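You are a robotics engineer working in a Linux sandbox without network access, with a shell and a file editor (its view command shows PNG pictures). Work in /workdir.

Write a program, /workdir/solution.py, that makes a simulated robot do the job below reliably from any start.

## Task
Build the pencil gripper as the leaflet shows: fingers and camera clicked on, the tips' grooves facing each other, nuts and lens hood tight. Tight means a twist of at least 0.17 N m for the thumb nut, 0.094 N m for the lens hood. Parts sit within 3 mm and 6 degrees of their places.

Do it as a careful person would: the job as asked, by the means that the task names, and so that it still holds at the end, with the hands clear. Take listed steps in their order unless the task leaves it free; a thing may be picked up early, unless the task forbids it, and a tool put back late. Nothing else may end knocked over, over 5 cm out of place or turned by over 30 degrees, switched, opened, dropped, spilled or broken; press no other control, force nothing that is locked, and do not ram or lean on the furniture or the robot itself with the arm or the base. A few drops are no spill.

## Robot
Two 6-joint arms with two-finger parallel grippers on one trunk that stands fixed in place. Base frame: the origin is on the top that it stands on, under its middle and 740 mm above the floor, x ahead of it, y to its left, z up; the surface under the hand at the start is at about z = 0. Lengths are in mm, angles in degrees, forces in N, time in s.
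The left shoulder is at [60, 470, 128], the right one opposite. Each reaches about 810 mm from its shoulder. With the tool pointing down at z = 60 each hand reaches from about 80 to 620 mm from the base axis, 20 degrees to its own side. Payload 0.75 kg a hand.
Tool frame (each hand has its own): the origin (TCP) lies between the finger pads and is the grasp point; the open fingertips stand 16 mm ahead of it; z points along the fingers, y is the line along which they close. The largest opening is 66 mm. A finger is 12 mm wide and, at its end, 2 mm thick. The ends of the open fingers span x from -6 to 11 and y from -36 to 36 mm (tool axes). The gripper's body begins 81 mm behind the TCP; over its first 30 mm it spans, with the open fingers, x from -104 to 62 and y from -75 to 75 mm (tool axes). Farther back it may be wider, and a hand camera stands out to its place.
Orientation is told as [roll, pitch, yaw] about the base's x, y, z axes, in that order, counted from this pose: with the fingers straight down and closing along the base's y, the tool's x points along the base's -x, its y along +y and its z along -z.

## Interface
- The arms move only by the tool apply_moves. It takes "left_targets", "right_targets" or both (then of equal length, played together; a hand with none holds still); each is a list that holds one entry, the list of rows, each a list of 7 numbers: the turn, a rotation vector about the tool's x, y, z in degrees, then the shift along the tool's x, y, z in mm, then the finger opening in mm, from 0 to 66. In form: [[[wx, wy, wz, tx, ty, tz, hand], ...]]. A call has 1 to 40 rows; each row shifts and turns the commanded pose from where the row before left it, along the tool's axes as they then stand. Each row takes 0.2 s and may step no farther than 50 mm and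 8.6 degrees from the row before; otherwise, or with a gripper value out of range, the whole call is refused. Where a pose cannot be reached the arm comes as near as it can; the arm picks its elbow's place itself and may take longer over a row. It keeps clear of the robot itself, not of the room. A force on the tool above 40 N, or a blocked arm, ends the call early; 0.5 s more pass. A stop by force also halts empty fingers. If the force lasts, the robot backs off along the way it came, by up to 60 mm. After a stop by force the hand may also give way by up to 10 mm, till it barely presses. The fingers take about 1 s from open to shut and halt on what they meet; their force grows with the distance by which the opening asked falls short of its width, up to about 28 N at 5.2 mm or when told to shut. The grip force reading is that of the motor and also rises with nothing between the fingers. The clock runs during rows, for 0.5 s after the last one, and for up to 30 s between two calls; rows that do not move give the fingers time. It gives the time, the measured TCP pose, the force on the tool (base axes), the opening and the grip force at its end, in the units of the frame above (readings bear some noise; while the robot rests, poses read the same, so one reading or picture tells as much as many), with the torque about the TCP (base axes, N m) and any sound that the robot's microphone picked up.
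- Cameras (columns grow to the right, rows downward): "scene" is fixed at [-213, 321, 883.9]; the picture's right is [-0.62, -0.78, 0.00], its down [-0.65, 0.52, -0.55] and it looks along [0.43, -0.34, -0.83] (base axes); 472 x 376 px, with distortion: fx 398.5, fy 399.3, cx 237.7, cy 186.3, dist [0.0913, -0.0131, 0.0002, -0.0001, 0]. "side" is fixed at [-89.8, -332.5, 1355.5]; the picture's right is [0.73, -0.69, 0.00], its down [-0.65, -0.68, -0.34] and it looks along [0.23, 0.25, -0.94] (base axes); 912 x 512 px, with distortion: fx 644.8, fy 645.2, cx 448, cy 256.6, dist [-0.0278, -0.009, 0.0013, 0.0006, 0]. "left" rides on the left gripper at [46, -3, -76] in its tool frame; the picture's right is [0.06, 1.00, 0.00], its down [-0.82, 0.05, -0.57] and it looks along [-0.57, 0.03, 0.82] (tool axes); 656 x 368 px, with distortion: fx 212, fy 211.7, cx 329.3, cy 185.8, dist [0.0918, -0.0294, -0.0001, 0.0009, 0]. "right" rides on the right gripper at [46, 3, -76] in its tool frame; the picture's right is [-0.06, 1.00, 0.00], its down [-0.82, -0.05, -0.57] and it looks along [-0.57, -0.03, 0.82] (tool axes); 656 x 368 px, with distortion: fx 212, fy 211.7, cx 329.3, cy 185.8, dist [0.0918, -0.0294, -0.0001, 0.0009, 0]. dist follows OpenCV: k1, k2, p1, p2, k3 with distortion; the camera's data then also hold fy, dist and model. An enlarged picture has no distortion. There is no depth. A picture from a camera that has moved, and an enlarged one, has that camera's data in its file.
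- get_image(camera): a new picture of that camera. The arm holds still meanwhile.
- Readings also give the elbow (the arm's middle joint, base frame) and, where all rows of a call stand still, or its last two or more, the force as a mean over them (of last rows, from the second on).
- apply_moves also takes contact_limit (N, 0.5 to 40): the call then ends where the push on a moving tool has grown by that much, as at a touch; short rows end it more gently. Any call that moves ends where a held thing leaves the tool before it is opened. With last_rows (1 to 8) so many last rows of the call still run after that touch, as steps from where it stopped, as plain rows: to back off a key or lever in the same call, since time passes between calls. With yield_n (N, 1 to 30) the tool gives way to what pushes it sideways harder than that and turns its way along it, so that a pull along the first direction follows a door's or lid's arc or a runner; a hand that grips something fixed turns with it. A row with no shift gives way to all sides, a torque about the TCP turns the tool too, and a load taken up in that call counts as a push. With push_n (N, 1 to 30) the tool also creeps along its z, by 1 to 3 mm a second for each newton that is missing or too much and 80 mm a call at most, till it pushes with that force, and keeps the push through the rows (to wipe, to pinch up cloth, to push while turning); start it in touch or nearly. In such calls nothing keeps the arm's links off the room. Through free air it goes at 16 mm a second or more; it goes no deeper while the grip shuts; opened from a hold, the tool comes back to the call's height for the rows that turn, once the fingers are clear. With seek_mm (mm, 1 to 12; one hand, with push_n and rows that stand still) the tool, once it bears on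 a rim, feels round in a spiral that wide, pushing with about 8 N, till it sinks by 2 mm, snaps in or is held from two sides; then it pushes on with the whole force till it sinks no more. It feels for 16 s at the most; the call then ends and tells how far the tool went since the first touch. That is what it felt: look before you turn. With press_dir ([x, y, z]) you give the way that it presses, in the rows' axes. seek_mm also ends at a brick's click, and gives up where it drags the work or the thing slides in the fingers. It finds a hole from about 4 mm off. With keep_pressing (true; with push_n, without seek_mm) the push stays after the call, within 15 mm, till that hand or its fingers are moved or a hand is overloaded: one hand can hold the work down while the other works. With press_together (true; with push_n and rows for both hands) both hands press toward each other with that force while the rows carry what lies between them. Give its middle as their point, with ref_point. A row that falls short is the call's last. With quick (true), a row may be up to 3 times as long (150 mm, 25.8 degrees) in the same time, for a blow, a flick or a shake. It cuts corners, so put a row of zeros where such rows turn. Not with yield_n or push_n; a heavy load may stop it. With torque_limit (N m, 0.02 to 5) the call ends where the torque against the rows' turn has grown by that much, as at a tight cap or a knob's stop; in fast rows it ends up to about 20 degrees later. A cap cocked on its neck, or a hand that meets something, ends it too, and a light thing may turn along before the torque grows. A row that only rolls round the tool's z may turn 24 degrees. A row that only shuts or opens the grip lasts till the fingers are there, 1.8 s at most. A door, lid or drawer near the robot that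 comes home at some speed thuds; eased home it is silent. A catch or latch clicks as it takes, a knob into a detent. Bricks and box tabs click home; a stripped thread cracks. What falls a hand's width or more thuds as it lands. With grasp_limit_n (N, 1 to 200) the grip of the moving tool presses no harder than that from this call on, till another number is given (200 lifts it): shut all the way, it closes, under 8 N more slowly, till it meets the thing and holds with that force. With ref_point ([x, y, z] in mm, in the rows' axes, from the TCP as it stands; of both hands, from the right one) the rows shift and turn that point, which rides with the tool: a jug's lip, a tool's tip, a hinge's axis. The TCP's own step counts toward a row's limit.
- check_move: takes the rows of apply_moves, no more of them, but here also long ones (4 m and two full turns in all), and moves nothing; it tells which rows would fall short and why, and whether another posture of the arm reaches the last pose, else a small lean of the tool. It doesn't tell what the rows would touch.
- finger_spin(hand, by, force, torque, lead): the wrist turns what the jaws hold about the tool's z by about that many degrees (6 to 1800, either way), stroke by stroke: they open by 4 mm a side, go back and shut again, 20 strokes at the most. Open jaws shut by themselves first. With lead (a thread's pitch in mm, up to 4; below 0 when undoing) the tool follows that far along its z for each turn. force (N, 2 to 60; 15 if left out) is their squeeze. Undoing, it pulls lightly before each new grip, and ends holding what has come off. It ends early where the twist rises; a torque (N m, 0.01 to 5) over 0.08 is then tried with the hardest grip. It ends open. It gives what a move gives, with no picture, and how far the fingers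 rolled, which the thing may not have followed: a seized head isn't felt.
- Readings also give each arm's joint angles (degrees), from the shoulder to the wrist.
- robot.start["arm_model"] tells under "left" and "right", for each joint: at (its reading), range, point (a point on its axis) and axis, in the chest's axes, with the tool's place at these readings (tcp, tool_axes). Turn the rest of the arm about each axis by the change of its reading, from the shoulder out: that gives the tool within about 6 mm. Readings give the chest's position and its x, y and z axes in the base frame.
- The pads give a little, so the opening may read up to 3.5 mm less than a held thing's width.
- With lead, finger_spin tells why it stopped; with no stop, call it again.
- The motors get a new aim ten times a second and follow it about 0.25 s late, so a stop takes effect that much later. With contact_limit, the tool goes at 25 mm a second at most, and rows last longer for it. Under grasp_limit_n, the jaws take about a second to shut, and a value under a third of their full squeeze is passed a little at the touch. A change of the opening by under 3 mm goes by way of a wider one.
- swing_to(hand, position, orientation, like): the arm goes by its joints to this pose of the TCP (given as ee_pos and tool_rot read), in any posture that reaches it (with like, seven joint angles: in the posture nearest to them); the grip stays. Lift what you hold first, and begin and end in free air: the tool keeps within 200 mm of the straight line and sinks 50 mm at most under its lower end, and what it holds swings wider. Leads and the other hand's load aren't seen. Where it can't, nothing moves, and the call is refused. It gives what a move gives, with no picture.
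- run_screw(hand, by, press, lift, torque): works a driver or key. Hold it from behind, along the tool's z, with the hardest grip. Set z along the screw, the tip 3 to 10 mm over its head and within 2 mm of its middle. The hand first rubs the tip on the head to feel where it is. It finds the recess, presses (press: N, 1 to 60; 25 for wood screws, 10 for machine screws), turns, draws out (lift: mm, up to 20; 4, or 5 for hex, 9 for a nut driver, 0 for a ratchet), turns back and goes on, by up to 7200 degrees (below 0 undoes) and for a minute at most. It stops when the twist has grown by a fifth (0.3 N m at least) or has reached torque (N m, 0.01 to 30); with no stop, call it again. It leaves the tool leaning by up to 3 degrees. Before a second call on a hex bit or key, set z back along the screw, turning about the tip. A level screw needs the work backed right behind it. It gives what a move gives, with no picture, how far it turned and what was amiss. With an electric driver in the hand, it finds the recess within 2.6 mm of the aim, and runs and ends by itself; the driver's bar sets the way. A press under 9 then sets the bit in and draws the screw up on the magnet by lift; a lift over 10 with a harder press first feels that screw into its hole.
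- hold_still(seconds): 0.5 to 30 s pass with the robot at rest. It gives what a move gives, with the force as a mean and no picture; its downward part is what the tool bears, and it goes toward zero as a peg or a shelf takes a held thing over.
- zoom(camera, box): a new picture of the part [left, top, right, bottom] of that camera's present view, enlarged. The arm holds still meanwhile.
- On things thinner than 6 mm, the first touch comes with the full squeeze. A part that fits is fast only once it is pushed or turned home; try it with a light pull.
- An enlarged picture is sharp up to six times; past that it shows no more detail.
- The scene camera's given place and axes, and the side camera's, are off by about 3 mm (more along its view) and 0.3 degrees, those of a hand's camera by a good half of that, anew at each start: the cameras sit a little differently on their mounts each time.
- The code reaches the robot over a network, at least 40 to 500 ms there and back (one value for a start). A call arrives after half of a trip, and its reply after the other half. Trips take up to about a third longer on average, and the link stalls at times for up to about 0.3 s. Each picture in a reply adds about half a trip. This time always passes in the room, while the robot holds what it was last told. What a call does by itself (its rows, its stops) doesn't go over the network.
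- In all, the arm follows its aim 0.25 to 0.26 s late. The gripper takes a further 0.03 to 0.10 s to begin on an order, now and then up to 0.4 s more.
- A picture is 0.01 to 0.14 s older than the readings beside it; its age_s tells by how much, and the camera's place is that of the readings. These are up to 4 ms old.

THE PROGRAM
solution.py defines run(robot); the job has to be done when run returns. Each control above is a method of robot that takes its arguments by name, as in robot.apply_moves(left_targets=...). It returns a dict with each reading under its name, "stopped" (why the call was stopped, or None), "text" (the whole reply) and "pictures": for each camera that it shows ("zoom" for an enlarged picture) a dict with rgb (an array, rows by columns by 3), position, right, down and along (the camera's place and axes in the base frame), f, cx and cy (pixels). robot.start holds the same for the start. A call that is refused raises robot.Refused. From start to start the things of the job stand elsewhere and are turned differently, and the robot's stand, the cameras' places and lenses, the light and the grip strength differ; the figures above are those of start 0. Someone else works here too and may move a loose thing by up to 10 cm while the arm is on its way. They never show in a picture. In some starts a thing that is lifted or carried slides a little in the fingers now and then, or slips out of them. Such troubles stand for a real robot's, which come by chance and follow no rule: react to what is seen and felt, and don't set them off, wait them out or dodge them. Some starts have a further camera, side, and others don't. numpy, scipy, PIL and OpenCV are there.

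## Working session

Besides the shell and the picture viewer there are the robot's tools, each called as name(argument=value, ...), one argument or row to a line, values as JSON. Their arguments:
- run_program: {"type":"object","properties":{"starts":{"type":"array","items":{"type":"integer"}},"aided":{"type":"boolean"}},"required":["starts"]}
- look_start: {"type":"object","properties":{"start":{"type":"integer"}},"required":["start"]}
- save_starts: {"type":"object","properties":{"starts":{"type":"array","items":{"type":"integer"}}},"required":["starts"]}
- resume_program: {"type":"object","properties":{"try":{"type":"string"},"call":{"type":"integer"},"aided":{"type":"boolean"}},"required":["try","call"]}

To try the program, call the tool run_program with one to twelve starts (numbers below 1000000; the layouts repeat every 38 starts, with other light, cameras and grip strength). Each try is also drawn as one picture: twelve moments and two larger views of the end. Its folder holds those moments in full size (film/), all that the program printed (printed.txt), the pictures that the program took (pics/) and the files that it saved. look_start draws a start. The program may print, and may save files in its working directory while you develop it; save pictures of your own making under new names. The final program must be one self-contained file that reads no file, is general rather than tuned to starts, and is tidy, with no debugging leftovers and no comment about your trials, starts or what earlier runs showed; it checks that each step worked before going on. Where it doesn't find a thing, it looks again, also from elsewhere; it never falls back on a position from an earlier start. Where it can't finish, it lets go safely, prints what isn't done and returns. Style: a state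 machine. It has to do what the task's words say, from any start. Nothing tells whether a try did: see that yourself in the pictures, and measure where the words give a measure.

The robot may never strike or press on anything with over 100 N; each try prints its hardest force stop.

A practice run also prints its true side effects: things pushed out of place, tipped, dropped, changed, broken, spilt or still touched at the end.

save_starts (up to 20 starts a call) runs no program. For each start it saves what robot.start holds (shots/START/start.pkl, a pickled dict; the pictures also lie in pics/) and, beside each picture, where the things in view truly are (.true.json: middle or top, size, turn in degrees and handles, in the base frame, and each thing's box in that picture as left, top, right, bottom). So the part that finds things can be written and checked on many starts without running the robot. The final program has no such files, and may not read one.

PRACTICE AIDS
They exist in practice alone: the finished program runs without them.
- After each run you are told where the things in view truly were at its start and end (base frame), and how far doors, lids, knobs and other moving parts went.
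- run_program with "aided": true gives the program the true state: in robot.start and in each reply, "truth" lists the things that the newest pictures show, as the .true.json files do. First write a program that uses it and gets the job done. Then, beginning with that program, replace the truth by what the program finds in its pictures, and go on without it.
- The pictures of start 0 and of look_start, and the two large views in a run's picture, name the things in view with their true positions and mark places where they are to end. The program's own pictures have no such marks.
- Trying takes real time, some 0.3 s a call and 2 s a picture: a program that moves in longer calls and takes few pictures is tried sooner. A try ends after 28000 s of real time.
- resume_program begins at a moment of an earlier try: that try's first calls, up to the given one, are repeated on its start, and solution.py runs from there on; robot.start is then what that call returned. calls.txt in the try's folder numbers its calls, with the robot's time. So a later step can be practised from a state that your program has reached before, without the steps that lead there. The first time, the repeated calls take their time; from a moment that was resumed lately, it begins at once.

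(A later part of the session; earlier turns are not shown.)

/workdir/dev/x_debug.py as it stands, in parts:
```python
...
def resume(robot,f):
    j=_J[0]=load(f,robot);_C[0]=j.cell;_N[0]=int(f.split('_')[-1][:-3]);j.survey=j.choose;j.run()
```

```bash
cd /workdir/dev; cat x_debug.py; cat x_drop.py; cat build.py; cat p_parts.py
```

```text
from p_job import *
# dev only: trace to trace.txt, overlays to ov_*.jpg, states to state_*.pkl / pic_*.gz
import os,sys,time,pickle,gzip
np.set_printoptions(precision=2,suppress=True,linewidth=200)
_T=open('trace.txt','w');_N=[0,0,0.];_T0=time.process_time()
def say(*a): print(f'[{_N[0]}]',*a,file=_T,flush=True)
def tw(t): return np.r_[t[:3],t[3:]/DEG].round(2)
_call=Link.call
def call(self,name,**k):
    r=_call(self,name,**k);_N[0]+=1
    if name in('apply_moves','finger_spin','hold_still','swing_to'):
        s=k.get('hand') or ('left' if 'left_targets' in k else 'right');a=[x for x in self.arms if x.side==s][0]
        more=[l for l in r['text'].split('\n') if not l.startswith(('left','right','chest','t:','stops so far','chest')) or 'out of reach' in l]
        qc=solve_joints(a.sign,inv(a.shoulder)@a.command)
        say('    ',name[:5],s[0],len(k.get(s+'_targets',[[]])[0]),a.pose()[:3,3].round(1),'lag',wrap(qc-a.joints).round(2),'F',a.force.round(1),'' if not any(t.parent is a.tool for t in _C[0].things) else 'h %.1f'%[t for t in _C[0].things if t.parent is a.tool][0].pose()[2,3],'Mz',r[s+'_wrist_torque'][2],'w',a.width,'g',r[s+'_grasp_force'],{x:v for x,v in k.items() if not x.endswith('targets') and name!='swing_to'} or '',*more)
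    return r
Link.call=call
def dots(im,p,shape,X,screen,sp,c):
    for u,v in p.project(carry(X,outline(shape,X,p,screen,sp)[0])).round().astype(int):
        if 0<=v<im.shape[0] and 0<=u<im.shape[1]: im[v,u]=c
def bright(p): return (255*(p.rgb/255.)**.7).astype(np.uint8)
def save(im,name): _N[1]+=1;cv2.imwrite(f'ov_{_N[0]:04d}_{_N[1]:03d}_{name.split()[-1]}.jpg',im[...,::-1],[1,92])
def draw(picture,shape,T,screen,name,T0=None):
    im=bright(picture)
    if T0 is not None: dots(im,picture,shape,T0,screen,7,(255,0,255))
    dots(im,picture,shape,T,screen,3,(0,255,255));save(im,name)
_refit=Eye.refit
def refit(self,picture,thing,*a):
    T0=thing.pose();c0=self.cell.estimate.cov[thing.slot,thing.slot].copy();f=_refit(self,picture,thing,*a)
    if abs(c0-self.cell.estimate.cov[thing.slot,thing.slot]).max()>0: say('  LOOSE fit',thing.kind.name,tw(twist_between(T0,self.place(picture)@f.T)))
    return f
Eye.refit=refit
def logged(name):
    fn=getattr(Eye,name)
    def g(self,picture,thing,*a,fit=None):
        T0=inv(self.place(picture))@thing.pose();a=list(a)
        if a and isinstance(a[-1],Fit): fit=a.pop()
        f=fit or self.fit(picture,thing);sc=self.screen(picture,[thing]);r=fn(self,picture,thing,*a,fit=f)
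        if picture.size[0]!=STRIP[0]:
            say('  fit',self.name,thing.kind.name,'q %.2f n %d f %.0f'%(f.quality,f.length,picture.f),'moved',tw(twist_between(T0,f.T)),'score %.2f'%r if name=='recognise' else '')
            if name=='see' and (thing.kind is not BASE or f.quality<.6): draw(picture,thing.shape(),f.T,sc,thing.kind.name,T0)
        return r
    setattr(Eye,name,g)
logged('see');logged('recognise')
_enter=Sighting.enter
def enter(self,eye,picture,thing=None):
    r=_enter(self,eye,picture,thing)
    if picture.size[0]!=STRIP[0] or _J[0].base:
        say('  SIGHTED',self.kind.name,'lay',None if self.lay is None else [l is self.lay for l in self.kind.lays].index(True),r.middle().round(),'up',r.pose()[2,:3],'score %.2f q %.2f'%(self.score,self.fit.quality))
        if picture.size[0]!=STRIP[0]: draw(picture,r.shape(),self.fit.T,None,'new'+self.kind.name.split()[-1])
    return r
Sighting.enter=enter
_confirm=confirm
def confirm(eye,part):
    r=_confirm(eye,part)
    if not r: p=_P[0];draw(p,part.shape(),inv(eye.place(p))@part.pose(),None,'gone'+part.kind.name.split()[-1])
    return r
_pg=propped_guesses
def propped_guesses(eye,p,kind,terrain):
    t=time.process_time();r=_pg(eye,p,kind,terrain);im=bright(p)
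    for g in r: dots(im,p,kind.shape,g.fit.T,None,2,(255,255,0))
    say('  guesses %.0fs'%(time.process_time()-t),[(carry(g.T,kind.centre).round().tolist(),round(float(g.score),2)) for g in r])
    if r: save(im,'guess')
    return r
_study=study
def study(eye,kind,T,terrain):
    r=_study(eye,kind,T,terrain)
    if not r: p=_P[0];draw(p,kind.shape,inv(eye.place(p))@T,None,'none'+kind.name.split()[-1]);say('  STUDY none',carry(T,kind.centre).round())
    return r
_proof=proof
def proof(*a):
    r=_proof(*a)
    if sys._getframe(1).f_code.co_name=='examine': say('  proof %.2f'%r)
    return r
_scan=scan
def scan(eye,p,*a,**k):
    _scan(eye,p,*a,**k);im=bright(p)
    for t in eye.cell.lying(): dots(im,p,t.shape(),inv(eye.place(p))@t.pose(),None,2,(0,255,255))
    save(im,'pan')
def groundmap(c):
    G=c.ground;im=np.dstack([np.minimum(G.heights(60)*3,255),G.bare*90,G.seen*90]).astype(np.uint8);im=cv2.resize(im,None,fx=2,fy=2,interpolation=0)
    for t in c.things: cv2.polylines(im,[((cv2.convexHull(t.corners()[:,:2].astype(np.float32))[:,0]-G.CORNER)/2)[:,::-1].astype(np.int32)],True,(255,255,255))
    cv2.imwrite(f'ground_{_N[0]:04d}.png',im[::-1,::-1][70:480,140:-140,::-1])
def calib(a): say('  calib',a.side,a.links.offsets.round(2),tw(twist_between(a.shoulder,a.stand.local)),tw(twist_between(a.mount,a.camera.local)),tw(twist_between(np.eye(4),a.tool.local)))
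_C=[None];_J=[None];_P=[None];_S=[''];_ci=Cell.__init__;_ji=Job.__init__
def ci(self,robot): _C[0]=self;_ci(self,robot)
def ji(self,robot): _J[0]=self;_ji(self,robot)
Cell.__init__=ci;Job.__init__=ji
def traced(name):
    f=getattr(Job,name)
    def g(self,*a):
        e=self.errand;_S[0]=name;st=self.step if self.remaining() else None
        say('==',name,STEPS.index(st) if st else 19,'cpu %.0f'%time.process_time(),*a)
        if name in('approach','grasp') or name=='carry' and e.take.opening is None: say('   plan',e.arm.side,e.part.kind.name,e.part.pose()[:3,3].round(),'tilt %.0f'%lean_of(e.part.pose()),'cost %.1f'%e.cost,'lean %.0f'%lean_of(e.hold.tool),'w %.1f'%e.hold.width,'open',e.take.opening,e.put and e.put.opening,'ROUGH'*e.hold.rough,'yaw %.0f'%yaw_of(e.grasp_pose()@DOWN),'RELAY %s'%e.spot[:3,3].round() if e.spot is not None else '')
        if name in('insert','press','release','start_thread','centre') and e.part.held: say('   part vs seat',tw(twist_between(self.place(),e.part.pose())),'in hand',tw(twist_between(inv(e.hold.tool),e.part.local)))
        r=f(self,*a)
        if name=='verify' and st in self.mounted: say('   MOUNTED',e.part.kind.name,tw(twist_between(st.seat,e.part.local)),'base',self.base.pose()[:3,3],'%.2f'%yaw_of(self.base.pose()));calib(e.arm)
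        if name in('survey','search'): say('   things',[(t.kind.name.split()[-1],*map(int,t.pose()[:2,3]),round(float(t.score),2)) for t in self.cell.lying() if name=='survey' or t.kind is st.kind]);groundmap(self.cell)
        return r
    setattr(Job,name,g)
for n in 'survey search calibrate choose approach grasp review carry rethink set_down lay_aside align insert wiggle press centre start_thread run_down tighten secure release verify inspect true_up finish recover back_off return_to_thread let_go report'.split(): traced(n)

_ex=Job.examine
def examine(self,arm,step,part,yaws):
    r=_ex(self,arm,step,part,yaws)
    if _S[0]!='verify': say('   EXAMINED',part.kind.name,r,tw(twist_between(step.seat,part.local)))
    return r
Job.examine=examine
_take=Link.call
def call2(self,name,**k):
    r=_take(self,name,**k)
    if name in('zoom','get_image') and r.get('truth') and _S[0] in('true_up','verify','carry'): say('   TRUTH',[(t['name'].split()[-1],t['centre'][1],t['tilt']) for t in r['truth'] if t['name'].split()[-1] in('jaw','finger','tip') and t['centre'][2]>60])
    return r
Link.call=call2
KN={k.name:k for k in globals().copy().values() if isinstance(k,Kind)}
class P(pickle.Pickler):
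    def persistent_id(s,o):
        if isinstance(o,Kind) and KN.get(o.name) is o: return o.name
        if isinstance(o,Step): return 'step %d'%STEPS.index(o)
        if o is _C[0].link.robot: return 'robot'
        if isinstance(o,type) and globals().get(o.__name__) is o: return 'class '+o.__name__
    def reducer_override(s,o):
        if isinstance(o,Picture): return object.__new__,(Picture,),{k:v for k,v in o.__dict__.items() if k in('f','centre','size','read','turn')}
        if isinstance(o,Eye): return object.__new__,(Eye,),dict(o.__dict__,data={'dist':o.data['dist']})
        if isinstance(o,Thing): return object.__new__,(Thing,),dict(o.__dict__,relief=None)
        if type(o).__name__ in globals() and globals()[type(o).__name__] is type(o): return object.__new__,(type(o),),o.__dict__
        return NotImplemented
def load(f,robot):
    class U(pickle.Unpickler):
        def persistent_load(s,i): return robot if i=='robot' else globals()[i[6:]] if i.startswith('class ') else STEPS[int(i[5:])] if i.startswith('step ') else KN[i]
    return U(gzip.open(f,'rb')).load()
def dump(o,f):
    try:
        with gzip.open(f,'wb',1) as g: P(g).dump(o)
    except Exception as x: say('no state',x)
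_choose=Job.choose
def choose(self):
    f=f'state_{_N[0]}.gz';os.path.exists(f) or dump(self,f);return _choose(self)
Job.choose=choose
def kept(name):
    fn=getattr(Eye,name)
    def g(self,*a,**k):
        p=_P[0]=fn(self,*a,**k);dump((_J[0],self,p,cv2.imencode('.jpg',p.rgb,[1,98,cv2.IMWRITE_JPEG_SAMPLING_FACTOR,0x111111])[1],_S[0]),f'pic_{_N[0]}.gz');return p
    setattr(Eye,name,g)
kept('aim');kept('panorama')
def resume(robot,f):
    j=_J[0]=load(f,robot);_C[0]=j.cell;_N[0]=int(f.split('_')[-1][:-3]);j.survey=j.choose;j.run()
from x_debug import *
# dev only: lets the part go at a random moment of some carries, to practise recovery
_rng=[None];_send=Arm.send;_travel=Job.travel;_armed=[None];_done={}
def travel(self,arm,T,*a,**k):
    if _rng[0] is None: _rng[0]=np.random.default_rng(int(abs(arm.joints).sum()*1000))
    if _S[0]=='carry' and self.step not in _done:
        _done[self.step]=1
        if _rng[0].random()<DROP_RATE: _armed[0]=_rng[0].uniform(.15,.9) if _rng[0].random()<.45 else _rng[0].uniform(.8,1.05)
    try: return _travel(self,arm,T,*a,**k)
    finally: _armed[0]=None
def send(self,rows,rest,**k):
    if _armed[0] is None or len(rows)<4: return _send(self,rows,rest,**k)
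    n=int(_armed[0]*len(rows));_armed[0]=None;w=self.width+10;rows=rows+[[0.]*6+[0.]]*3
    rows=rows[:n]+[r[:6]+[min(w,66.)] for r in rows[n:n+4]];say('   INJECTED drop at row',n)
    o,self.opening=self.opening,min(w,66.);_send(self,rows,0);self.opening=o
    self.command,self.unsure=self.read_pose(self.joints),True
    return False
Job.travel=travel;Arm.send=send;DROP_RATE=.4
# build.py [extra dev files...]: concatenates the parts into ../solution.py
import sys,re,os
parts=[p for p in 'p_geom p_frames p_arm p_parts p_sight p_find p_plan p_job'.split() if os.path.exists(f'/workdir/dev/{p}.py')]
out=''
for p in parts+sys.argv[1:]:
    s=open(f'/workdir/dev/{p}.py').read();s=re.sub(r'^from [px]_\w+ import \*\n+','',s,flags=re.M)
    out+=s.rstrip('\n')+'\n\n\n'
open('/workdir/solution.py','w').write(out.rstrip('\n')+'\n')
compile(out,'solution.py','exec');print(out.count('\n'),'lines')
from p_arm import *

# ---------------------------------------------------------------- the kit
# The axes of the base: x along its studs, y toward the camera post, z up. A part's origin is under its middle.

PLATE = rect(110, 56, corner=8)


def block(w, d, low, high, tint, x=0.0, y=0.0, **more):
    return solid(prism(rect(w, d, x, y), low, high), tint, **more)


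def tube(outer, inner, low, high, tint, **more):
    return solid(prism(disc(outer), low, high), tint, [prism(disc(inner), low, high)], **more)


def plate(low, high, tint, openings, bore=6.7, rounding=0.45, **more):
    holes = [disc(bore, x, 0, 16) for x in (-46, 46)] + openings
    return solid(prism(PLATE, low, high), tint, [prism(hole, low, high) for hole in holes], rounding=rounding, **more)


def base_shape():
    return (block(150, 116, 0, 7.5, 'black', y=8, rounding=0.5, weight=0.25)
            + solid(prism(disc(40, sides=12), 7.5, 22), 'metal', weight=0)
            + solid(prism(PLATE, 21.7, 28), 'metal', rounding=0.45)
            + block(25.9, 33, 21.7, 27.8, 'metal', y=44.5, rounding=0.45)
            + solid(tenon(10.05, 10.05, 0, 48.1, 27.8, 43.9, 1.5, 2.35), 'metal')
            + solid(prism(rect(36.7, 36.7), 28, 32.8), 'black', [prism(rect(31.3, 31.3), 28, 32.8)], rounding=0.3)
            + block(9.05, 42.8, 28, 35.7, 'white', x=28, pockets=[prism(rect(3.2, 37, 28), 29, 35.7)])
            + sum(solid(pin(5.75, x, 28, 93.1, 0.85, 1.6), 'metal') for x in (-46.05, 46.05))
            + sum(solid(prism(disc(9, x, y, 12), 7.5, 9), 'metal', foot=0) for x in (-64.1, 64.1) for y in (-40.05, 40.05)))


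def board_shape():
    return block(2.5, 36, 0, 26, 'green') + sum(
        block(1.5, 10, 9, 22, 'black', x=2 * k, y=-7 * k) + block(1.8, 9.9, 12.8, 16.9, 'metal', x=2.15 * k, y=8 * k)
        for k in (-1, 1))


def motor_shape():
    return (block(29.8, 29.8, 0, 6.2, 'metal', rounding=1.2, top=0) + block(29.8, 29.8, 6.2, 23.8, 'black', rounding=1.2)
            + block(29.8, 29.8, 23.8, 30.3, 'metal', rounding=1.2, foot=0) + solid(pin(5.8, 0, 30.3, 56, 1.4, 2.3), 'metal'))


def guide_shape():
    return (plate(0, 5, 'blue', [disc(8, sides=16)], top=0)
            + plate(5, 16, 'blue', [rect(76.3, 48.4)], foot=0)
            + sum(block(21, 18.75, 5, 14.9, 'blue', x=x, rounding=0.45) for x in (-27.7, 27.7)))


def pinion_shape():
    tooth = [(9.2, -1.1), (11.85, -1.1), (13.75, -0.48), (13.75, 0.48), (11.85, 1.1), (9.2, 1.1)]
    teeth = np.concatenate([tooth @ rot((0, 0, angle * DEG))[:2, :2].T for angle in range(15, 360, 30)])
    return solid(prism(teeth, 0, 10), 'brass', [prism(disc(7), 0, 10)])


def jaw_shape():
    tooth = [(-2.02, -2.22), (-0.54, -6.6), (0.54, -6.6), (2.02, -2.22)]
    teeth = [(x + 2 * np.pi * k, y) for k in range(-4, 5) for x, y in tooth]
    return (solid(prism(np.array([(-32, 6.5), (-32, -2.22), *teeth, (32, -2.22), (32, 6.5)]), 0, 9.9), 'grey')
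            + solid(tenon(12, 9, -16, 2.1, 9.9, 34, 1.45, 2.35), 'grey'))


def finger_shape():
    return (block(18.75, 15.7, 0, 16.7, 'white', y=10, rounding=0.65) + block(12, 19.1, 0, 16.7, 'white', y=-7.3, rounding=0.65)
            + solid(tenon(8, 12, 0, -8.95, 16.7, 52, 1.45, 2.25), 'white'))


def tip_shape():
    head = np.array([(-7.35, 15.7), (7.35, 15.7), (7.35, 19.15), (4.2, 23), (7.35, 26.9), (7.35, 30), (-2.1, 30), (-7.35, 23.9)])
    return (block(14.4, 18.1, 0, 15.7, 'red', rounding=0.6, top=0)
            + solid([np.insert(head, 1, y, axis=1) for y in (9.2, -9.2)], 'red', rounding=0.3))


class Kind:
    """A sort of thing. It looks the same again after a turn of period degrees (0: it is round), and, if it flips, upside down.
    A grip is a point between the pads, the axis along which they close, and the width there; rough grips only serve to lay it
    elsewhere. It comes upright, on its rest if it has one; tipped over, one of its downs points at the table.
    tight is the twist in N m that a threaded part needs."""

    def __init__(self, name, shape, period, grips=(), rough=(), downs=(), flips=False, rest=None, tight=0.0):
        self.name, self.shape, self.period, self.grips, self.rough = name, shape, period, grips, rough
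        self.rest, self.tight, self.threaded = rest, tight, tight > 0
        self.tints = [shape.tints[0]] + (rest.tints if rest else [])
        self.low, self.high = shape.corners().min(0), shape.corners().max(0)
        self.centre, self.radius = (self.low + self.high) / 2, norm(self.high - self.low) / 2
        self.turns = [at(yaw=angle) for angle in range(0, 360, period or 15)]
        self.likes = self.turns + [pose(2 * self.centre) @ DOWN @ turn for turn in self.turns if flips]
        tips = [aligning(down, (0, 0, -1)) for down in downs]
        self.lays = [at(z=-rest.low[2] if rest else 0)] + [at(z=-carry(T, shape.corners())[:, 2].min()) @ T for T in tips]

    def shape_at(self, lay):
        return self.shape + self.rest.shape if self.rest and lay is self.lays[0] else self.shape


HOLDER = Kind('board holder', block(40.1, 56, -5, 7.65, 'wood', rounding=0.45), 180)
STAND = Kind('cover stand', block(70.1, 40.3, -12, 0, 'wood'), 180)
PEDESTAL = Kind('pedestal', solid(prism(disc(222, sides=8) @ rot((0, 0, np.pi / 8))[:2, :2], 0, 12), 'black')
                + solid(prism(disc(150, sides=12), 12, 170), 'black'), 360)
POLE = Kind('pole', solid(prism(disc(116, sides=12), 0, 45), 'grey') + block(76, 76, 45, 85, 'black')
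            + sum(block(56, 56, z, z + 100, 'black') for z in range(85, 585, 100)), 360)
BASE = Kind('base', base_shape(), 360)
BOARD = Kind('driver board', board_shape(), 180, [(0, 0, 17, 'y', 36), (3.6, 0, 17, 'y', 36)], [(0, 0, 13, 'z', 26)],
             [(1, 0, 0)], rest=HOLDER)
MOTOR = Kind('motor', motor_shape(), 90, [(0, 0, 19, 'y', 29.8)], [(0, 0, 28, 'z', 56)], [(1, 0, 0)])
RING = Kind('light ring', plate(0, 8, 'mint', [rect(76, 48.1)], 6.4), 180, [(0, 0, 7.4, 'y', 56)],
            [(x, 0, 7.4, 'y', 56) for x in (-35, 35)] + [(0, y, 7.4, 'y', 4) for y in (-26, 26)], flips=True)
SHELL = Kind('motor shell', plate(0, 24, 'black', [rect(76.1, 48.1)], 6.9), 180, [(0, 0, 15, 'y', 56)],
             [(x, 0, 18, 'y', 56) for x in (-35, 35)] + [(0, y, 12, 'z', 24) for y in (-24, 24)], [(1, 0, 0), (0, 1, 0)], True)
GUIDE = Kind('jaw guide', guide_shape(), 180, [(0, 0, 9, 'y', 56)],
             [(x, 0, 8, 'y', 56) for x in (-35, 35)] + [(0, y, 8, 'z', 16) for y in (-24, 24)], [(1, 0, 0), (0, 1, 0), (0, 0, 1)])
PINION = Kind('pinion', pinion_shape(), 30, [(0, 0, 8, 'y', 26.8)], [], [(1, 0, 0)], True)
JAW = Kind('toothed jaw', jaw_shape(), 360, [(-16, 2.1, 21, 'y', 9), (-16, 2.1, 21, 'x', 12), (-16, -0.2, 21, 'x', 12)],
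           [(10, 1, 4.95, 'z', 9.9), (10, 0, 7, 'y', 13.1)], [(0, 1, 0), (0, -1, 0.1)])
COVER = Kind('slotted cover', plate(0, 6, 'metal', [rect(57.8, 10.6, 0, y) for y in (-19.1, 19.1)] + [disc(16.75)], 6.8, 0.3),
             180, [(0, 0, 3.5, 'y', 56), (0, 0, 7.2, 'y', 56)], [(x, 0, 7.2, 'y', 56) for x in (-35, 35)], [(0, 0, -1)], True, STAND)
BEARING = Kind('ball bearing', tube(15.5, 7.15, 0, 9.5, 'metal', rounding=0.5) + tube(13.7, 9.65, 9.5, 9.55, 'seal', foot=0)
               + tube(13.7, 9.65, -0.05, 0, 'seal', top=0), 0, [(0, 0, 10, 'y', 15.5)], [(0, 0, 4.75, 'z', 9.6)], [(1, 0, 0)], True)
NUT = Kind('thumb nut', solid(prism(disc(13.7), 0, 12.15), 'brass') + tube(23.7, 6.6, 12.15, 24, 'brass'), 0,
           [(0, 0, 16, 'y', 23.7)], [(0, 0, 12, 'z', 24)], [(1, 0, 0), (0.93, 0, -0.38), (0, 0, 1)], tight=0.17)
FINGER = Kind('gripper finger', finger_shape(), 360,
              [(0, 10, 11, 'x', 18.75), (0, -8.95, 29, 'x', 8), (0, -8.95, 29, 'y', 12), (0, 0.5, 10, 'y', 34.7)],
              [(0, 10, 8.35, 'z', 16.7)], [(0.98, -0.17, 0.07), (-0.98, -0.17, 0.07), (0, 1, 0), (0, -1, 0), (0, 0.85, 0.53)])
TIP = Kind('grooved tip', tip_shape(), 360, [(0, 0, 15, 'y', 18.3), (0, 0, 12, 'x', 14.6), (0, 0, 24, 'x', 14.7)],
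           [(2, 0, 15, 'z', 30)], [(1, 0, 0), (-1, 0, 0), (0, 1, 0), (0, -1, 0)])
POST = Kind('camera post', block(18.75, 18.75, 0, 40, 'orange', rounding=1.05) + solid(tenon(8.95, 8.95, 0, 0, 40, 49, 1.45, 2.2), 'orange'),
            90, [(0, 0, 31, 'y', 18.75), (-3.5, 0, 34, 'y', 18.75)], [(0, 0, 24.5, 'z', 49)], [(1, 0, 0)])
CAMERA = Kind('camera', solid(prism(rect(28.05, 28.05, corner=4.25), 0, 23.9), 'grey', rounding=0.25)
              + solid(pin(11.45, 0, 23.9, 30.7, 0.9, 1.2), 'black'), 90, [(0, 0, 16, 'y', 28)], [(0, 0, 15.35, 'z', 30.7)],
              [(1, 0, 0), (0.6, 0, 0.8), (0, 0, 1)])
HOOD = Kind('lens hood', tube(21.8, 12.45, 0, 13.9, 'black'), 0, [(0, 0, 8.5, 'y', 21.8)], [(0, 0, 6.95, 'z', 13.9)],
            [(1, 0, 0)], True, tight=0.094)
PLATES, SLIDING = (RING, SHELL, GUIDE, COVER), (JAW, FINGER, TIP)


class Step:
    """A part's seat on the base. It first meets what takes it entry mm above that, and comes to bear bears mm above it.
    What takes it is the part of step on, or the base. lead is the point of the part that has to be placed best,
    to within play mm. The finger ends may meet the assembly over the last sink mm.
    free is the doubt that a part's way to slide or turn adds, slack how far it may seem to be off its seat."""

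    def __init__(self, kind, seat, entry, on=None, lead=(0, 0, 0), play=0.5, bears=0.0, sink=0.0, clicks=False):
        self.kind, self.seat, self.entry, self.on, self.lead = kind, seat, entry, on, np.array(lead, float)
        self.play, self.bears, self.sink, self.clicks = play, bears, sink, clicks
        self.hover, self.fastens = entry + 10 + 0.3 * kind.radius, clicks or kind.threaded
        slides, turns = kind in SLIDING, kind.period < 90
        self.free = spread((2.5 * slides, 0, 0), (0, 0, 6 * (kind is PINION)))
        self.slack = np.r_[7 if slides else 2.2, 2.2, 2.5, np.array([5.5, 5.5, 180 if turns else 5]) * DEG]


STEPS = [Step(BOARD, at(28, 0, 28), 7.7, play=0.3),
         Step(MOTOR, at(0, 0, 28), 4.8, play=0.4),
         Step(RING, at(0, 0, 28), 65.1, play=0.4),
         Step(SHELL, at(0, 0, 36), 57.1),
         Step(GUIDE, at(0, 0, 60), 33.1),
         Step(PINION, at(0, 0, 65), 19, on=1),
         Step(JAW, at(0, 16.9, 65), 11, on=4, play=0.35),
         Step(JAW, at(0, -16.9, 65, 180), 11, on=4, play=0.35),
         Step(COVER, at(0, 0, 76), 23, bears=2.5, sink=2.5),
         Step(BEARING, at(0, 0, 75), 9, on=1, play=0.35, bears=3.5, sink=3.5),
         Step(NUT, at(-46, 0, 82), 11.1, bears=6),
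         Step(NUT, at(46, 0, 82), 11.1, bears=6),
         Step(FINGER, at(-16, 9, 87), 12, on=6, lead=(0, 10, 0), bears=1, clicks=True),
         Step(FINGER, at(16, -9, 87, 180), 12, on=7, lead=(0, 10, 0), bears=1, clicks=True),
         Step(TIP, at(-16, 0, 123), 16, on=12),
         Step(TIP, at(16, 0, 123, 180), 16, on=13),
         Step(POST, at(0, 48.1, 28), 15.9),
         Step(CAMERA, at(0, 48.1, 68.6), 8.4, on=16, bears=1, clicks=True),
         Step(HOOD, at(0, 48.1, 92.5), 6.8, on=17, bears=3)]
KINDS = [BASE, *dict.fromkeys(step.kind for step in STEPS)]


# ---------------------------------------------------------------- the gripper

def finger_rings(levels):
    return [ring(rect(front - back, outer - inner, (front + back) / 2, (inner + outer) / 2), z)
            for z, back, front, inner, outer in levels]


FINGER_END = solid(finger_rings([(-30, -17.4, 17.55, 4.35, 22.35), (16, -1.37, 8.63, -0.1, 1.55)]), 'black', foot=0)
FINGER_ROOT = solid(finger_rings([(-70, -22, 27, 4, 32), (-52, -26, 31, 4, 34), (-44, -23, 28.5, 4, 34),
                                  (-38, -20, 24, 4, 32), (-30, -17, 15, 4, 24)]), 'black', weight=0)
PADS = pose((3, 0, 12))


def both_fingers(shape, width):
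    one = shape.placed(at(y=width / 2))
    return one + one.placed(np.diag([1.0, -1, 1, 1]))
```

```bash
cd /workdir/dev; cat p_arm.py; cat p_frames.py
```

```text
from p_frames import *

# ---------------------------------------------------------------- arms

ELBOW, FOREARM, HAND = np.array([59.55, 0, 300]), 300.0, 199.85
UPPER, CRANK = norm(ELBOW), np.arctan2(ELBOW[0], ELBOW[2])
JOINT_RANGE = np.array([[-170, -100, 12, -170, 14, -171], [170, 68, 172, 170, 123, 171]])
JOINT_LAG = np.array([[-0.15, -2.2, -0.7, -0.3, -0.35, -0.25], [0.15, -0.2, 0.15, 0.3, 0.3, 0.25]])
LAG_RANGE = np.array([0.15, 0.9, 0.6, 0.25, 0.3, 0.25])
JOINT_SCATTER = np.array([0.08, 0.17, 0.25, 0.15, 0.15, 0.15])
WIDEST = 66.0


def linkage(sign, joints):
    """The tool's pose from the shoulder, and the twist of each joint."""
    q = np.asarray(joints) * DEG
    waist = rot((0, 0, sign * q[0]))
    elbow, forearm = waist @ rot((0, q[1], 0)) @ ELBOW, waist @ rot((0, q[1] + q[2], 0))
    wrist, rolled = elbow + FOREARM * forearm[:, 2], forearm @ rot((0, 0, sign * q[3]))
    tool = rolled @ rot((0, q[4], 0)) @ rot((0, 0, sign * q[5]))
    axes = np.array([(0, 0, sign), waist[:, 1], waist[:, 1], sign * forearm[:, 2], rolled[:, 1], sign * tool[:, 2]])
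    points = np.array([np.zeros(3), np.zeros(3), elbow, wrist, wrist, wrist])
    return pose(wrist + HAND * tool[:, 2], tool), np.c_[np.cross(points, axes), axes].T


def solve_joints(sign, T):
    """The joints that bring the tool from the shoulder to a pose, or to each of many; NaN beyond the arm's length."""
    wrist = T[..., :3, 3] - HAND * T[..., :3, 2]
    span, bearing = norm(wrist), np.arctan2(wrist[..., 1], wrist[..., 0])
    span = np.where((span > 20) & (span < UPPER + FOREARM), span, np.nan)
    lift = np.arctan2(norm(wrist[..., :2]), wrist[..., 2]) - np.arccos((UPPER ** 2 + span ** 2 - FOREARM ** 2) / (2 * UPPER * span))
    bend = np.arccos((span ** 2 - UPPER ** 2 - FOREARM ** 2) / (2 * UPPER * FOREARM))
    (cb, cp), (sb, sp) = np.cos([bearing, lift + bend]), np.sin([bearing, lift + bend])
    forearm = np.array([(cb * cp, sb * cp, -sp), (-sb, cb, 0 * cb), (cb * sp, sb * sp, cp)])
    M = np.einsum('ij...,...jk->ik...', forearm, T[..., :3, :3])
    return np.stack([sign * bearing, lift - CRANK, bend + CRANK, sign * np.arctan2(M[1, 2], M[0, 2]),
                     np.arccos(np.clip(M[2, 2], -1, 1)), sign * np.arctan2(M[2, 1], -M[2, 0])], -1) / DEG


class Links(Frame):
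    """The tool from the shoulder. Its errors are the offsets of the joints' readings."""

    def __init__(self, estimate, parent, sign):
        self.sign, self.read, self.offsets = sign, np.zeros(6), np.zeros(6)
        super().__init__(estimate, parent, np.eye(4), np.diag(np.array([1.2, 1.0, 1.0, 2.0, 2.0, 4.0]) * DEG) ** 2)

    def own_motion(self):
        return adjoint(self.parent.pose()) @ self.twists

    def correct(self, twist):
        self.offsets = self.offsets + twist / DEG
        self.local, self.twists = linkage(self.sign, self.read + self.offsets)


class Arm:
    """Moves one arm to true poses, making up for the errors of its readings and the friction of its joints."""

    def __init__(self, link, estimate, side):
        self.link, self.estimate, self.side = link, estimate, side
        self.sign = 1 if side == 'right' else -1
        self.shoulder = at(60, -470 * self.sign, 128.2)
        self.stand = Frame(estimate, None, self.shoulder, spread(2.5, 0.35))
        self.links = Links(estimate, self.stand, self.sign)
        self.tool = Frame(estimate, self.links, np.eye(4), spread(0.25, 0.07))
        self.lag, self.opening = JOINT_LAG.copy(), WIDEST
        self.update(link.robot.start)
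        self.command = self.resting()
        mount = inv(self.read_pose(self.joints)) @ Picture(link.robot.start['pictures'][side]).read
        self.mount, self.camera = mount, Frame(estimate, self.tool, mount, spread([1.3, 1.3, 2.5], 0.15))
        self.last_look = self.tool.pose()

    def read_pose(self, joints):
        return self.shoulder @ linkage(self.sign, joints)[0]

    def update(self, reply):
        """Takes the readings; the pose read sharpens the rounded joint angles."""
        q = np.delete(reply[self.side + '_joint angles'], 2)
        turn = Rotation.from_euler('xyz', reply[self.side + '_tool_rot'], degrees=True).as_matrix()
        T, twists = linkage(self.sign, q)
        scale = 1 / np.r_[[0.1] * 3, [0.05 * DEG] * 3]
        J = scale[:, None] * (adjoint(inv(T)) @ twists) * DEG
        miss = scale * twist_between(self.shoulder @ T, pose(reply[self.side + '_ee_pos'], turn) @ DOWN)
        self.joints = self.links.read = q + np.linalg.solve(J.T @ J + np.eye(6) / 0.035 ** 2, J.T @ miss)
        self.links.correct(np.zeros(6))
        self.width = reply[self.side + '_gripper_width']
        self.force = np.array(reply.get(self.side + '_mean force', reply[self.side + '_contact_force']))
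        self.twist = reply[self.side + '_wrist_torque'][2]

    def age(self):
        """What a look taught about the play of the arm holds only near the pose of that look."""
        moved = twist_between(self.last_look, self.tool.pose())
        kept = np.exp(-norm(moved[:3]) / 150 - norm(moved[3:]) / (60 * DEG))
        slot, cov = self.tool.slot, self.estimate.cov
        self.tool.local = twisted(np.eye(4), kept * twist_between(np.eye(4), self.tool.local))
        cov[slot] *= kept
        cov[:, slot] *= kept
        self.tool.loosen((1 - kept ** 2) * spread(0.25, 0.07))
        self.links.loosen(np.eye(6) * (0.01 * DEG) ** 2)
        self.last_look = self.tool.pose()

    def pose(self):
        return self.tool.pose()

    def solve(self, T):
        return wrap(solve_joints(self.sign, inv(self.stand.local) @ T @ inv(self.tool.local)) - self.links.offsets)

    def joints_for(self, T):
        q = self.solve(T)
        return q if (q > JOINT_RANGE[0]).all() and (q < JOINT_RANGE[1]).all() else None

    def pose_at(self, joints):
        return self.stand.local @ linkage(self.sign, joints + self.links.offsets)[0] @ self.tool.local

    def play(self, commands, opening=None, rest=1, **limits):
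        """Commands these joint angles row by row."""
        self.opening = self.opening if opening is None else float(np.clip(opening, 0, WIDEST))
        rows = []
        for q in commands:
            goal = self.read_pose(q)
            whole = twist_between(self.command, goal)
            for left in range(int(max(norm(whole[:3]) / 48, norm(whole[3:]) / (8.3 * DEG))) + 1, 0, -1):
                step = twist_between(self.command, goal) / left
                self.command = twisted(self.command, step)
                rows.append([*map(float, step[3:] / DEG), *map(float, step[:3]), self.opening])
        return self.send(rows, rest, **limits)

    def roll(self, to, pace, **limits):
        """Turns the last joint to this angle, by so many degrees a row; the others keep their command."""
        angle = float(to - self.joints[5]) * self.sign
        count = int(abs(angle) / pace) + 1
        self.command = self.command @ at(yaw=angle)
        return self.send([[0.0, 0.0, angle / count, 0.0, 0.0, 0.0, self.opening]] * count, 1, **limits)

    def send(self, rows, rest, **limits):
        """Tells whether the arm got through the rows. A stop, or a row that falls short, changes the commanded pose."""
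        rows, short = rows + [[0.0] * 6 + [self.opening]] * rest, False
        for first in range(0, len(rows), 40):
            reply = self.link.call('apply_moves', **{self.side + '_targets': [rows[first:first + 40]]}, **limits)
            short |= 'out of reach' in reply['text']
            if reply['stopped']:
                break
        done = not reply['stopped'] and not (short and norm((self.command - self.resting())[:3, 3]) > 20)
        if reply['stopped'] or short:
            self.resync()
        if 'left the tool' in reply['text']:
            raise Trouble('a part has left the hand')
        return done

    def resting(self):
        """The command under which the joints stay as they are."""
        return self.read_pose(self.joints + self.lag.mean(0))

    def follow(self, path, opening=None, rest=1, free=True, **limits):
        """Leads the joints along the path, each commanded ahead by its lag in the way that it turns.
        In free air it learns the lag of the joints that turn to the end."""
        before, lead, commands = self.joints, self.lag.mean(0), []
        closing = path[-1] - ([before] + path)[max(0, len(path) - 3)]
        for q in path:
            turning = abs(q - before) > 0.04
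            lead = np.where(turning, np.where(q > before, self.lag[1], self.lag[0]), lead)
            before = np.where(turning, q, before)
            commands.append(q + lead)
        done = self.play(commands, opening, rest, **limits)
        if done and free and rest:
            self.learn_lag(path[-1], closing * (abs(closing) > 0.3))
        return done

    def learn_lag(self, goal, ways):
        self.lag[(ways > 0).astype(int), range(6)] += 0.35 * np.clip(goal - self.joints, -0.6, 0.6) * (ways != 0)
        self.lag = np.clip(self.lag, JOINT_LAG - LAG_RANGE, JOINT_LAG + LAG_RANGE)

    def paced(self, leg, pace):
        """Rows along a leg of joint angles, eased at both ends."""
        leg = np.array(leg)
        shifts = norm(np.diff([self.pose_at(q)[:3, 3] for q in leg], axis=0))
        along = np.r_[0, np.cumsum(np.maximum(shifts / pace, abs(np.diff(leg, axis=0)).max(1) / 6) + 1e-9)]
        t = np.linspace(0, 1, int(1.3 * along[-1]) + 2)[1:]
        t = (t - 0.6 * np.sin(2 * np.pi * t) / (2 * np.pi)) * along[-1]
        return list(np.array([np.interp(t, along, column) for column in leg.T]).T)

    def glide(self, legs, pace, **how):
        return self.follow([q for leg in legs for q in self.paced(leg, pace)], **how)

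    def move(self, goal, pace, **how):
        """A short, straight move."""
        here = self.pose()
        whole = twist_between(here, goal)
        leg = [self.joints_for(twisted(here, t * whole)) for t in np.linspace(0, 1, int(norm(whole[:3]) / 8) + 2)[1:]]
        if any(q is None for q in leg):
            raise Trouble('a pose is out of reach')
        return self.glide([[self.joints] + leg], pace, **how)

    def nudge(self, steps, free=True):
        """Turns some joints by these small steps while the others rest; on the work, the shoulder rests as heavily as it can."""
        goal, idle = self.joints + steps, self.lag.mean(0)
        idle[1] = idle[1] if free else self.lag[1, 1]
        lead = np.where(steps == 0, idle, np.where(steps > 0, self.lag[1], self.lag[0]))
        done = self.play([goal + lead], rest=2)
        if done and free:
            self.learn_lag(goal, steps)
        return done

    def dip(self, depth):
        """Lowers the tool by the shoulder alone, which keeps it best in line."""
        return self.nudge(np.eye(6)[1] * depth / -self.slopes(self.pose()[:3, 3])[2, 1], free=False)

    def bear(self, heavily):
        """Commands the shoulder alone to rest, or to bear on the work so that the tool never pulls at it."""
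        q = solve_joints(self.sign, inv(self.shoulder) @ self.command)
        q[1] = self.joints[1] + (self.lag[1, 1] + 0.2 if heavily else self.lag[:, 1].mean())
        self.play([q], rest=0)

    def miss(self, goal, point):
        """How far the tool is from the goal at a point of the goal, in the base axes."""
        now = self.pose()
        held = carry(inv(goal), point)
        return np.r_[point - carry(now, held), Rotation.from_matrix(goal[:3, :3] @ now[:3, :3].T).as_rotvec() / DEG]

    def slopes(self, point):
        """How the point and the tool move for a degree of each joint."""
        J = adjoint(pose(-point)) @ self.links.own_motion()
        return np.r_[J[:3] * DEG, J[3:]]

    def offset(self, goal, point, tolerance, above):
        """How far, in tolerances, the tool is from where a dip of above mm would bring it to the goal,
        and how a degree of each joint changes that."""
        miss, J = self.miss(goal, point), self.slopes(carry(self.pose() @ inv(goal), point))
        after_dip = np.eye(6) - np.outer(J[:, 1] / J[2, 1] * (1, 1, 0, 1, 1, 1), np.eye(6)[2])
        return (after_dip @ miss + (0, 0, above, 0, 0, 0)) / tolerance, after_dip @ J / tolerance[:, None]

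    def settle(self, goal, point, tolerance, above=0.0, tries=10, free=True):
        """Nudges as few joints as will do till the tool is within the tolerance (x, y, z, and degrees about them)."""
        miss = self.miss(goal, point)
        if norm(miss[:3]) > 25 or norm(miss[3:]) > 15:
            raise Trouble('the hand is far from its goal')
        for attempt in range(tries):
            miss, J = self.offset(goal, point, np.array(tolerance), above)
            if max(norm(miss[:2]), abs(miss[2:]).max()) < 1 + 0.6 * attempt / tries:
                return attempt
            options = []
            for choice in range(1, 64):
                used = (choice >> np.arange(6)) % 2
                A = J * used
                steps = np.linalg.solve(A.T @ A + 0.05 * np.eye(6), A.T @ miss) * used
                left = miss - A @ steps
                options.append((norm(left[:2]) ** 2 + 0.6 * (left[2:] ** 4).sum() + 0.15 * ((A * JOINT_SCATTER) ** 2).sum(), steps))
            if not self.nudge(min(options, key=lambda option: option[0])[1], free):
                raise Trouble('a move was stopped')
        return tries

    def grip(self, opening, **limits):
        """Opens or shuts the fingers while the joints rest."""
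        self.play([self.joints + self.lag.mean(0)], rest=0)
        return self.play([], opening, rest=3, **limits)

    def reaches(self, T, opening):
        """Whether the robot itself lets the tool go from here to T."""
        step = twist_between(self.command, self.read_pose(self.joints_for(T)))
        reply = self.link.call('check_move', **{self.side + '_targets': [[[*map(float, step[3:] / DEG), *map(float, step[:3]), float(opening)]]]})
        return self.side + ' hand would fall short' not in reply

    def resync(self):
        """Rows only add to the commanded pose; a swing on the spot sets it anew."""
        self.command = self.resting()
        angles = Rotation.from_matrix((self.command @ DOWN)[:3, :3]).as_euler('xyz', degrees=True)
        with contextlib.suppress(self.link.robot.Refused):
            self.link.call('swing_to', hand=self.side, position=self.command[:3, 3].tolist(), orientation=angles.tolist(),
                           like=np.insert(self.joints, 2, 0).tolist())


class Trouble(Exception):
    """A step that went wrong."""


class Link:
    """Passes calls to the robot and its readings to the arms, and counts the catches that are heard to take or let go."""

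    def __init__(self, robot):
        self.robot, self.arms, self.clicks = robot, [], 0

    def call(self, name, **arguments):
        reply = getattr(self.robot, name)(**arguments)
        for arm in self.arms:
            if arm.side + '_joint angles' in reply:
                arm.update(reply)
        sounds = reply['text'].partition('heard:')[2].partition('\n')[0]
        self.clicks += sounds.count('snap') + sounds.count('click') - sounds.count('pop')
        return reply
from p_geom import *

# ---------------------------------------------------------------- what is known of all poses

class Estimate:
    """One Kalman filter over the errors of all frames: arms, cameras and things."""

    def __init__(self):
        self.frames, self.cov = [], np.zeros((0, 0))

    def add(self, frame):
        self.frames.append(frame)
        self.cov = np.pad(self.cov, (0, 6))
        return slice(len(self.cov) - 6, len(self.cov))

    def slopes(self, viewer, frame):
        return adjoint(inv(frame.pose())) @ (frame.motion() - viewer.motion())

    def doubt(self, viewer, frame):
        H = self.slopes(viewer, frame)
        return H @ self.cov @ H.T

    def learn(self, viewer, frame, seen, info, pull, floor):
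        """Takes in that the frame was seen at this pose from the viewer. floor is the least doubt of such a sight."""
        H, total = self.slopes(viewer, frame), np.zeros(len(self.cov))
        for _ in range(3):
            H = self.slopes(viewer, frame)
            miss = twist_between(inv(viewer.pose()) @ frame.pose(), seen) + H @ total
            gain = self.cov @ H.T @ np.linalg.inv(np.eye(6) + info @ (H @ self.cov @ H.T + floor))
            step = gain @ (info @ miss + pull) - total
            for each in self.frames:
                each.correct(step[each.slot])
            total += step
        self.cov = self.cov - gain @ info @ H @ self.cov
        self.cov = (self.cov + self.cov.T) / 2


class Frame:
    """A pose in the axes of a parent frame."""

    def __init__(self, estimate, parent, local, doubt):
        self.estimate, self.slot = estimate, estimate.add(self)
        self.put(parent, local, doubt)

    def put(self, parent, local, doubt):
        self.parent, self.local = parent, local
        self.estimate.cov[self.slot] = self.estimate.cov[:, self.slot] = 0
        self.loosen(doubt)

    def loosen(self, doubt):
        self.estimate.cov[self.slot, self.slot] += doubt

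    def pose(self):
        return self.local if self.parent is None else self.parent.pose() @ self.local

    def own_motion(self):
        return adjoint(self.pose())

    def motion(self):
        """The twist in the base axes that each error of the estimate gives this frame."""
        G = np.zeros((6, len(self.estimate.cov))) if self.parent is None else self.parent.motion()
        G[:, self.slot] += self.own_motion()
        return G

    def correct(self, twist):
        self.local = twisted(self.local, twist)
```

```bash
cd /workdir/dev; export OMP_NUM_THREADS=1 OPENBLAS_NUM_THREADS=1
cat > x_res.py <<'E'
from x_debug import *
def run(robot): resume(robot,open('/workdir/dev/res_path.txt').read().strip())
E
python build.py; timeout 500 python tjob.py 1 | tail -25; python build.py x_debug x_res; ls /workdir/runs/031_start32/state_*; echo /workdir/runs/031_start32/state_1278.gz > res_path.txt; tail -3 /workdir/runs/031_start32/calls.txt
```

```text
2523 lines
2674 lines
/workdir/runs/031_start32/state_1009.gz
/workdir/runs/031_start32/state_108.gz
/workdir/runs/031_start32/state_1278.gz
/workdir/runs/031_start32/state_144.gz
/workdir/runs/031_start32/state_183.gz
/workdir/runs/031_start32/state_219.gz
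/workdir/runs/031_start32/state_255.gz
/workdir/runs/031_start32/state_283.gz
/workdir/runs/031_start32/state_341.gz
/workdir/runs/031_start32/state_373.gz
/workdir/runs/031_start32/state_411.gz
/workdir/runs/031_start32/state_441.gz
/workdir/runs/031_start32/state_526.gz
/workdir/runs/031_start32/state_60.gz
/workdir/runs/031_start32/state_651.gz
/workdir/runs/031_start32/state_674.gz
/workdir/runs/031_start32/state_74.gz
/workdir/runs/031_start32/state_780.gz
/workdir/runs/031_start32/state_818.gz
/workdir/runs/031_start32/state_854.gz
/workdir/runs/031_start32/state_894.gz
/workdir/runs/031_start32/state_937.gz
/workdir/runs/031_start32/state_982.gz
1278 2094.2 s zoom
1279 2101.6 s apply_moves
1280 2102.4 s swing_toTraceback (most recent call last):
  File "/workdir/dev/tjob.py", line 47, in <module>
    for S in sys.argv[1:]: main(int(S))
                           ~~~~^^^^^^^^
  File "/workdir/dev/tjob.py", line 44, in main
    with contextlib.redirect_stdout(b): j.run()
                                        ~~~~~^^
  File "solution.py", line 1817, in run
    state = state()
  File "solution.py", line 2138, in review
    self.sight(15, (0, 60, -60, 120, -120, 180))
    ~~~~~~~~~~^^^^^^^^^^^^^^^^^^^^^^^^^^^^^^^^^^
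  File "solution.py", line 2118, in sight
    part.loosen(in_hand(part, 0.15, 0.4) + loose * eye.has_sunk(picture, part))
                                                   ~~~~~~~~~~~~^^^^^^^^^^^^^^^
  File "solution.py", line 1145, in has_sunk
    shift = carry(self.place(picture) @ self.fit(picture, thing).T, thing.kind.centre) - thing.middle()
                  ~~~~~~~~~~^^^^^^^^^
  File "solution.py", line 1055, in place
    return self.frame.pose() @ picture.turn
                               ^^^^^^^^^^^^
AttributeError: 'NoneType' object has no attribute 'turn'
```

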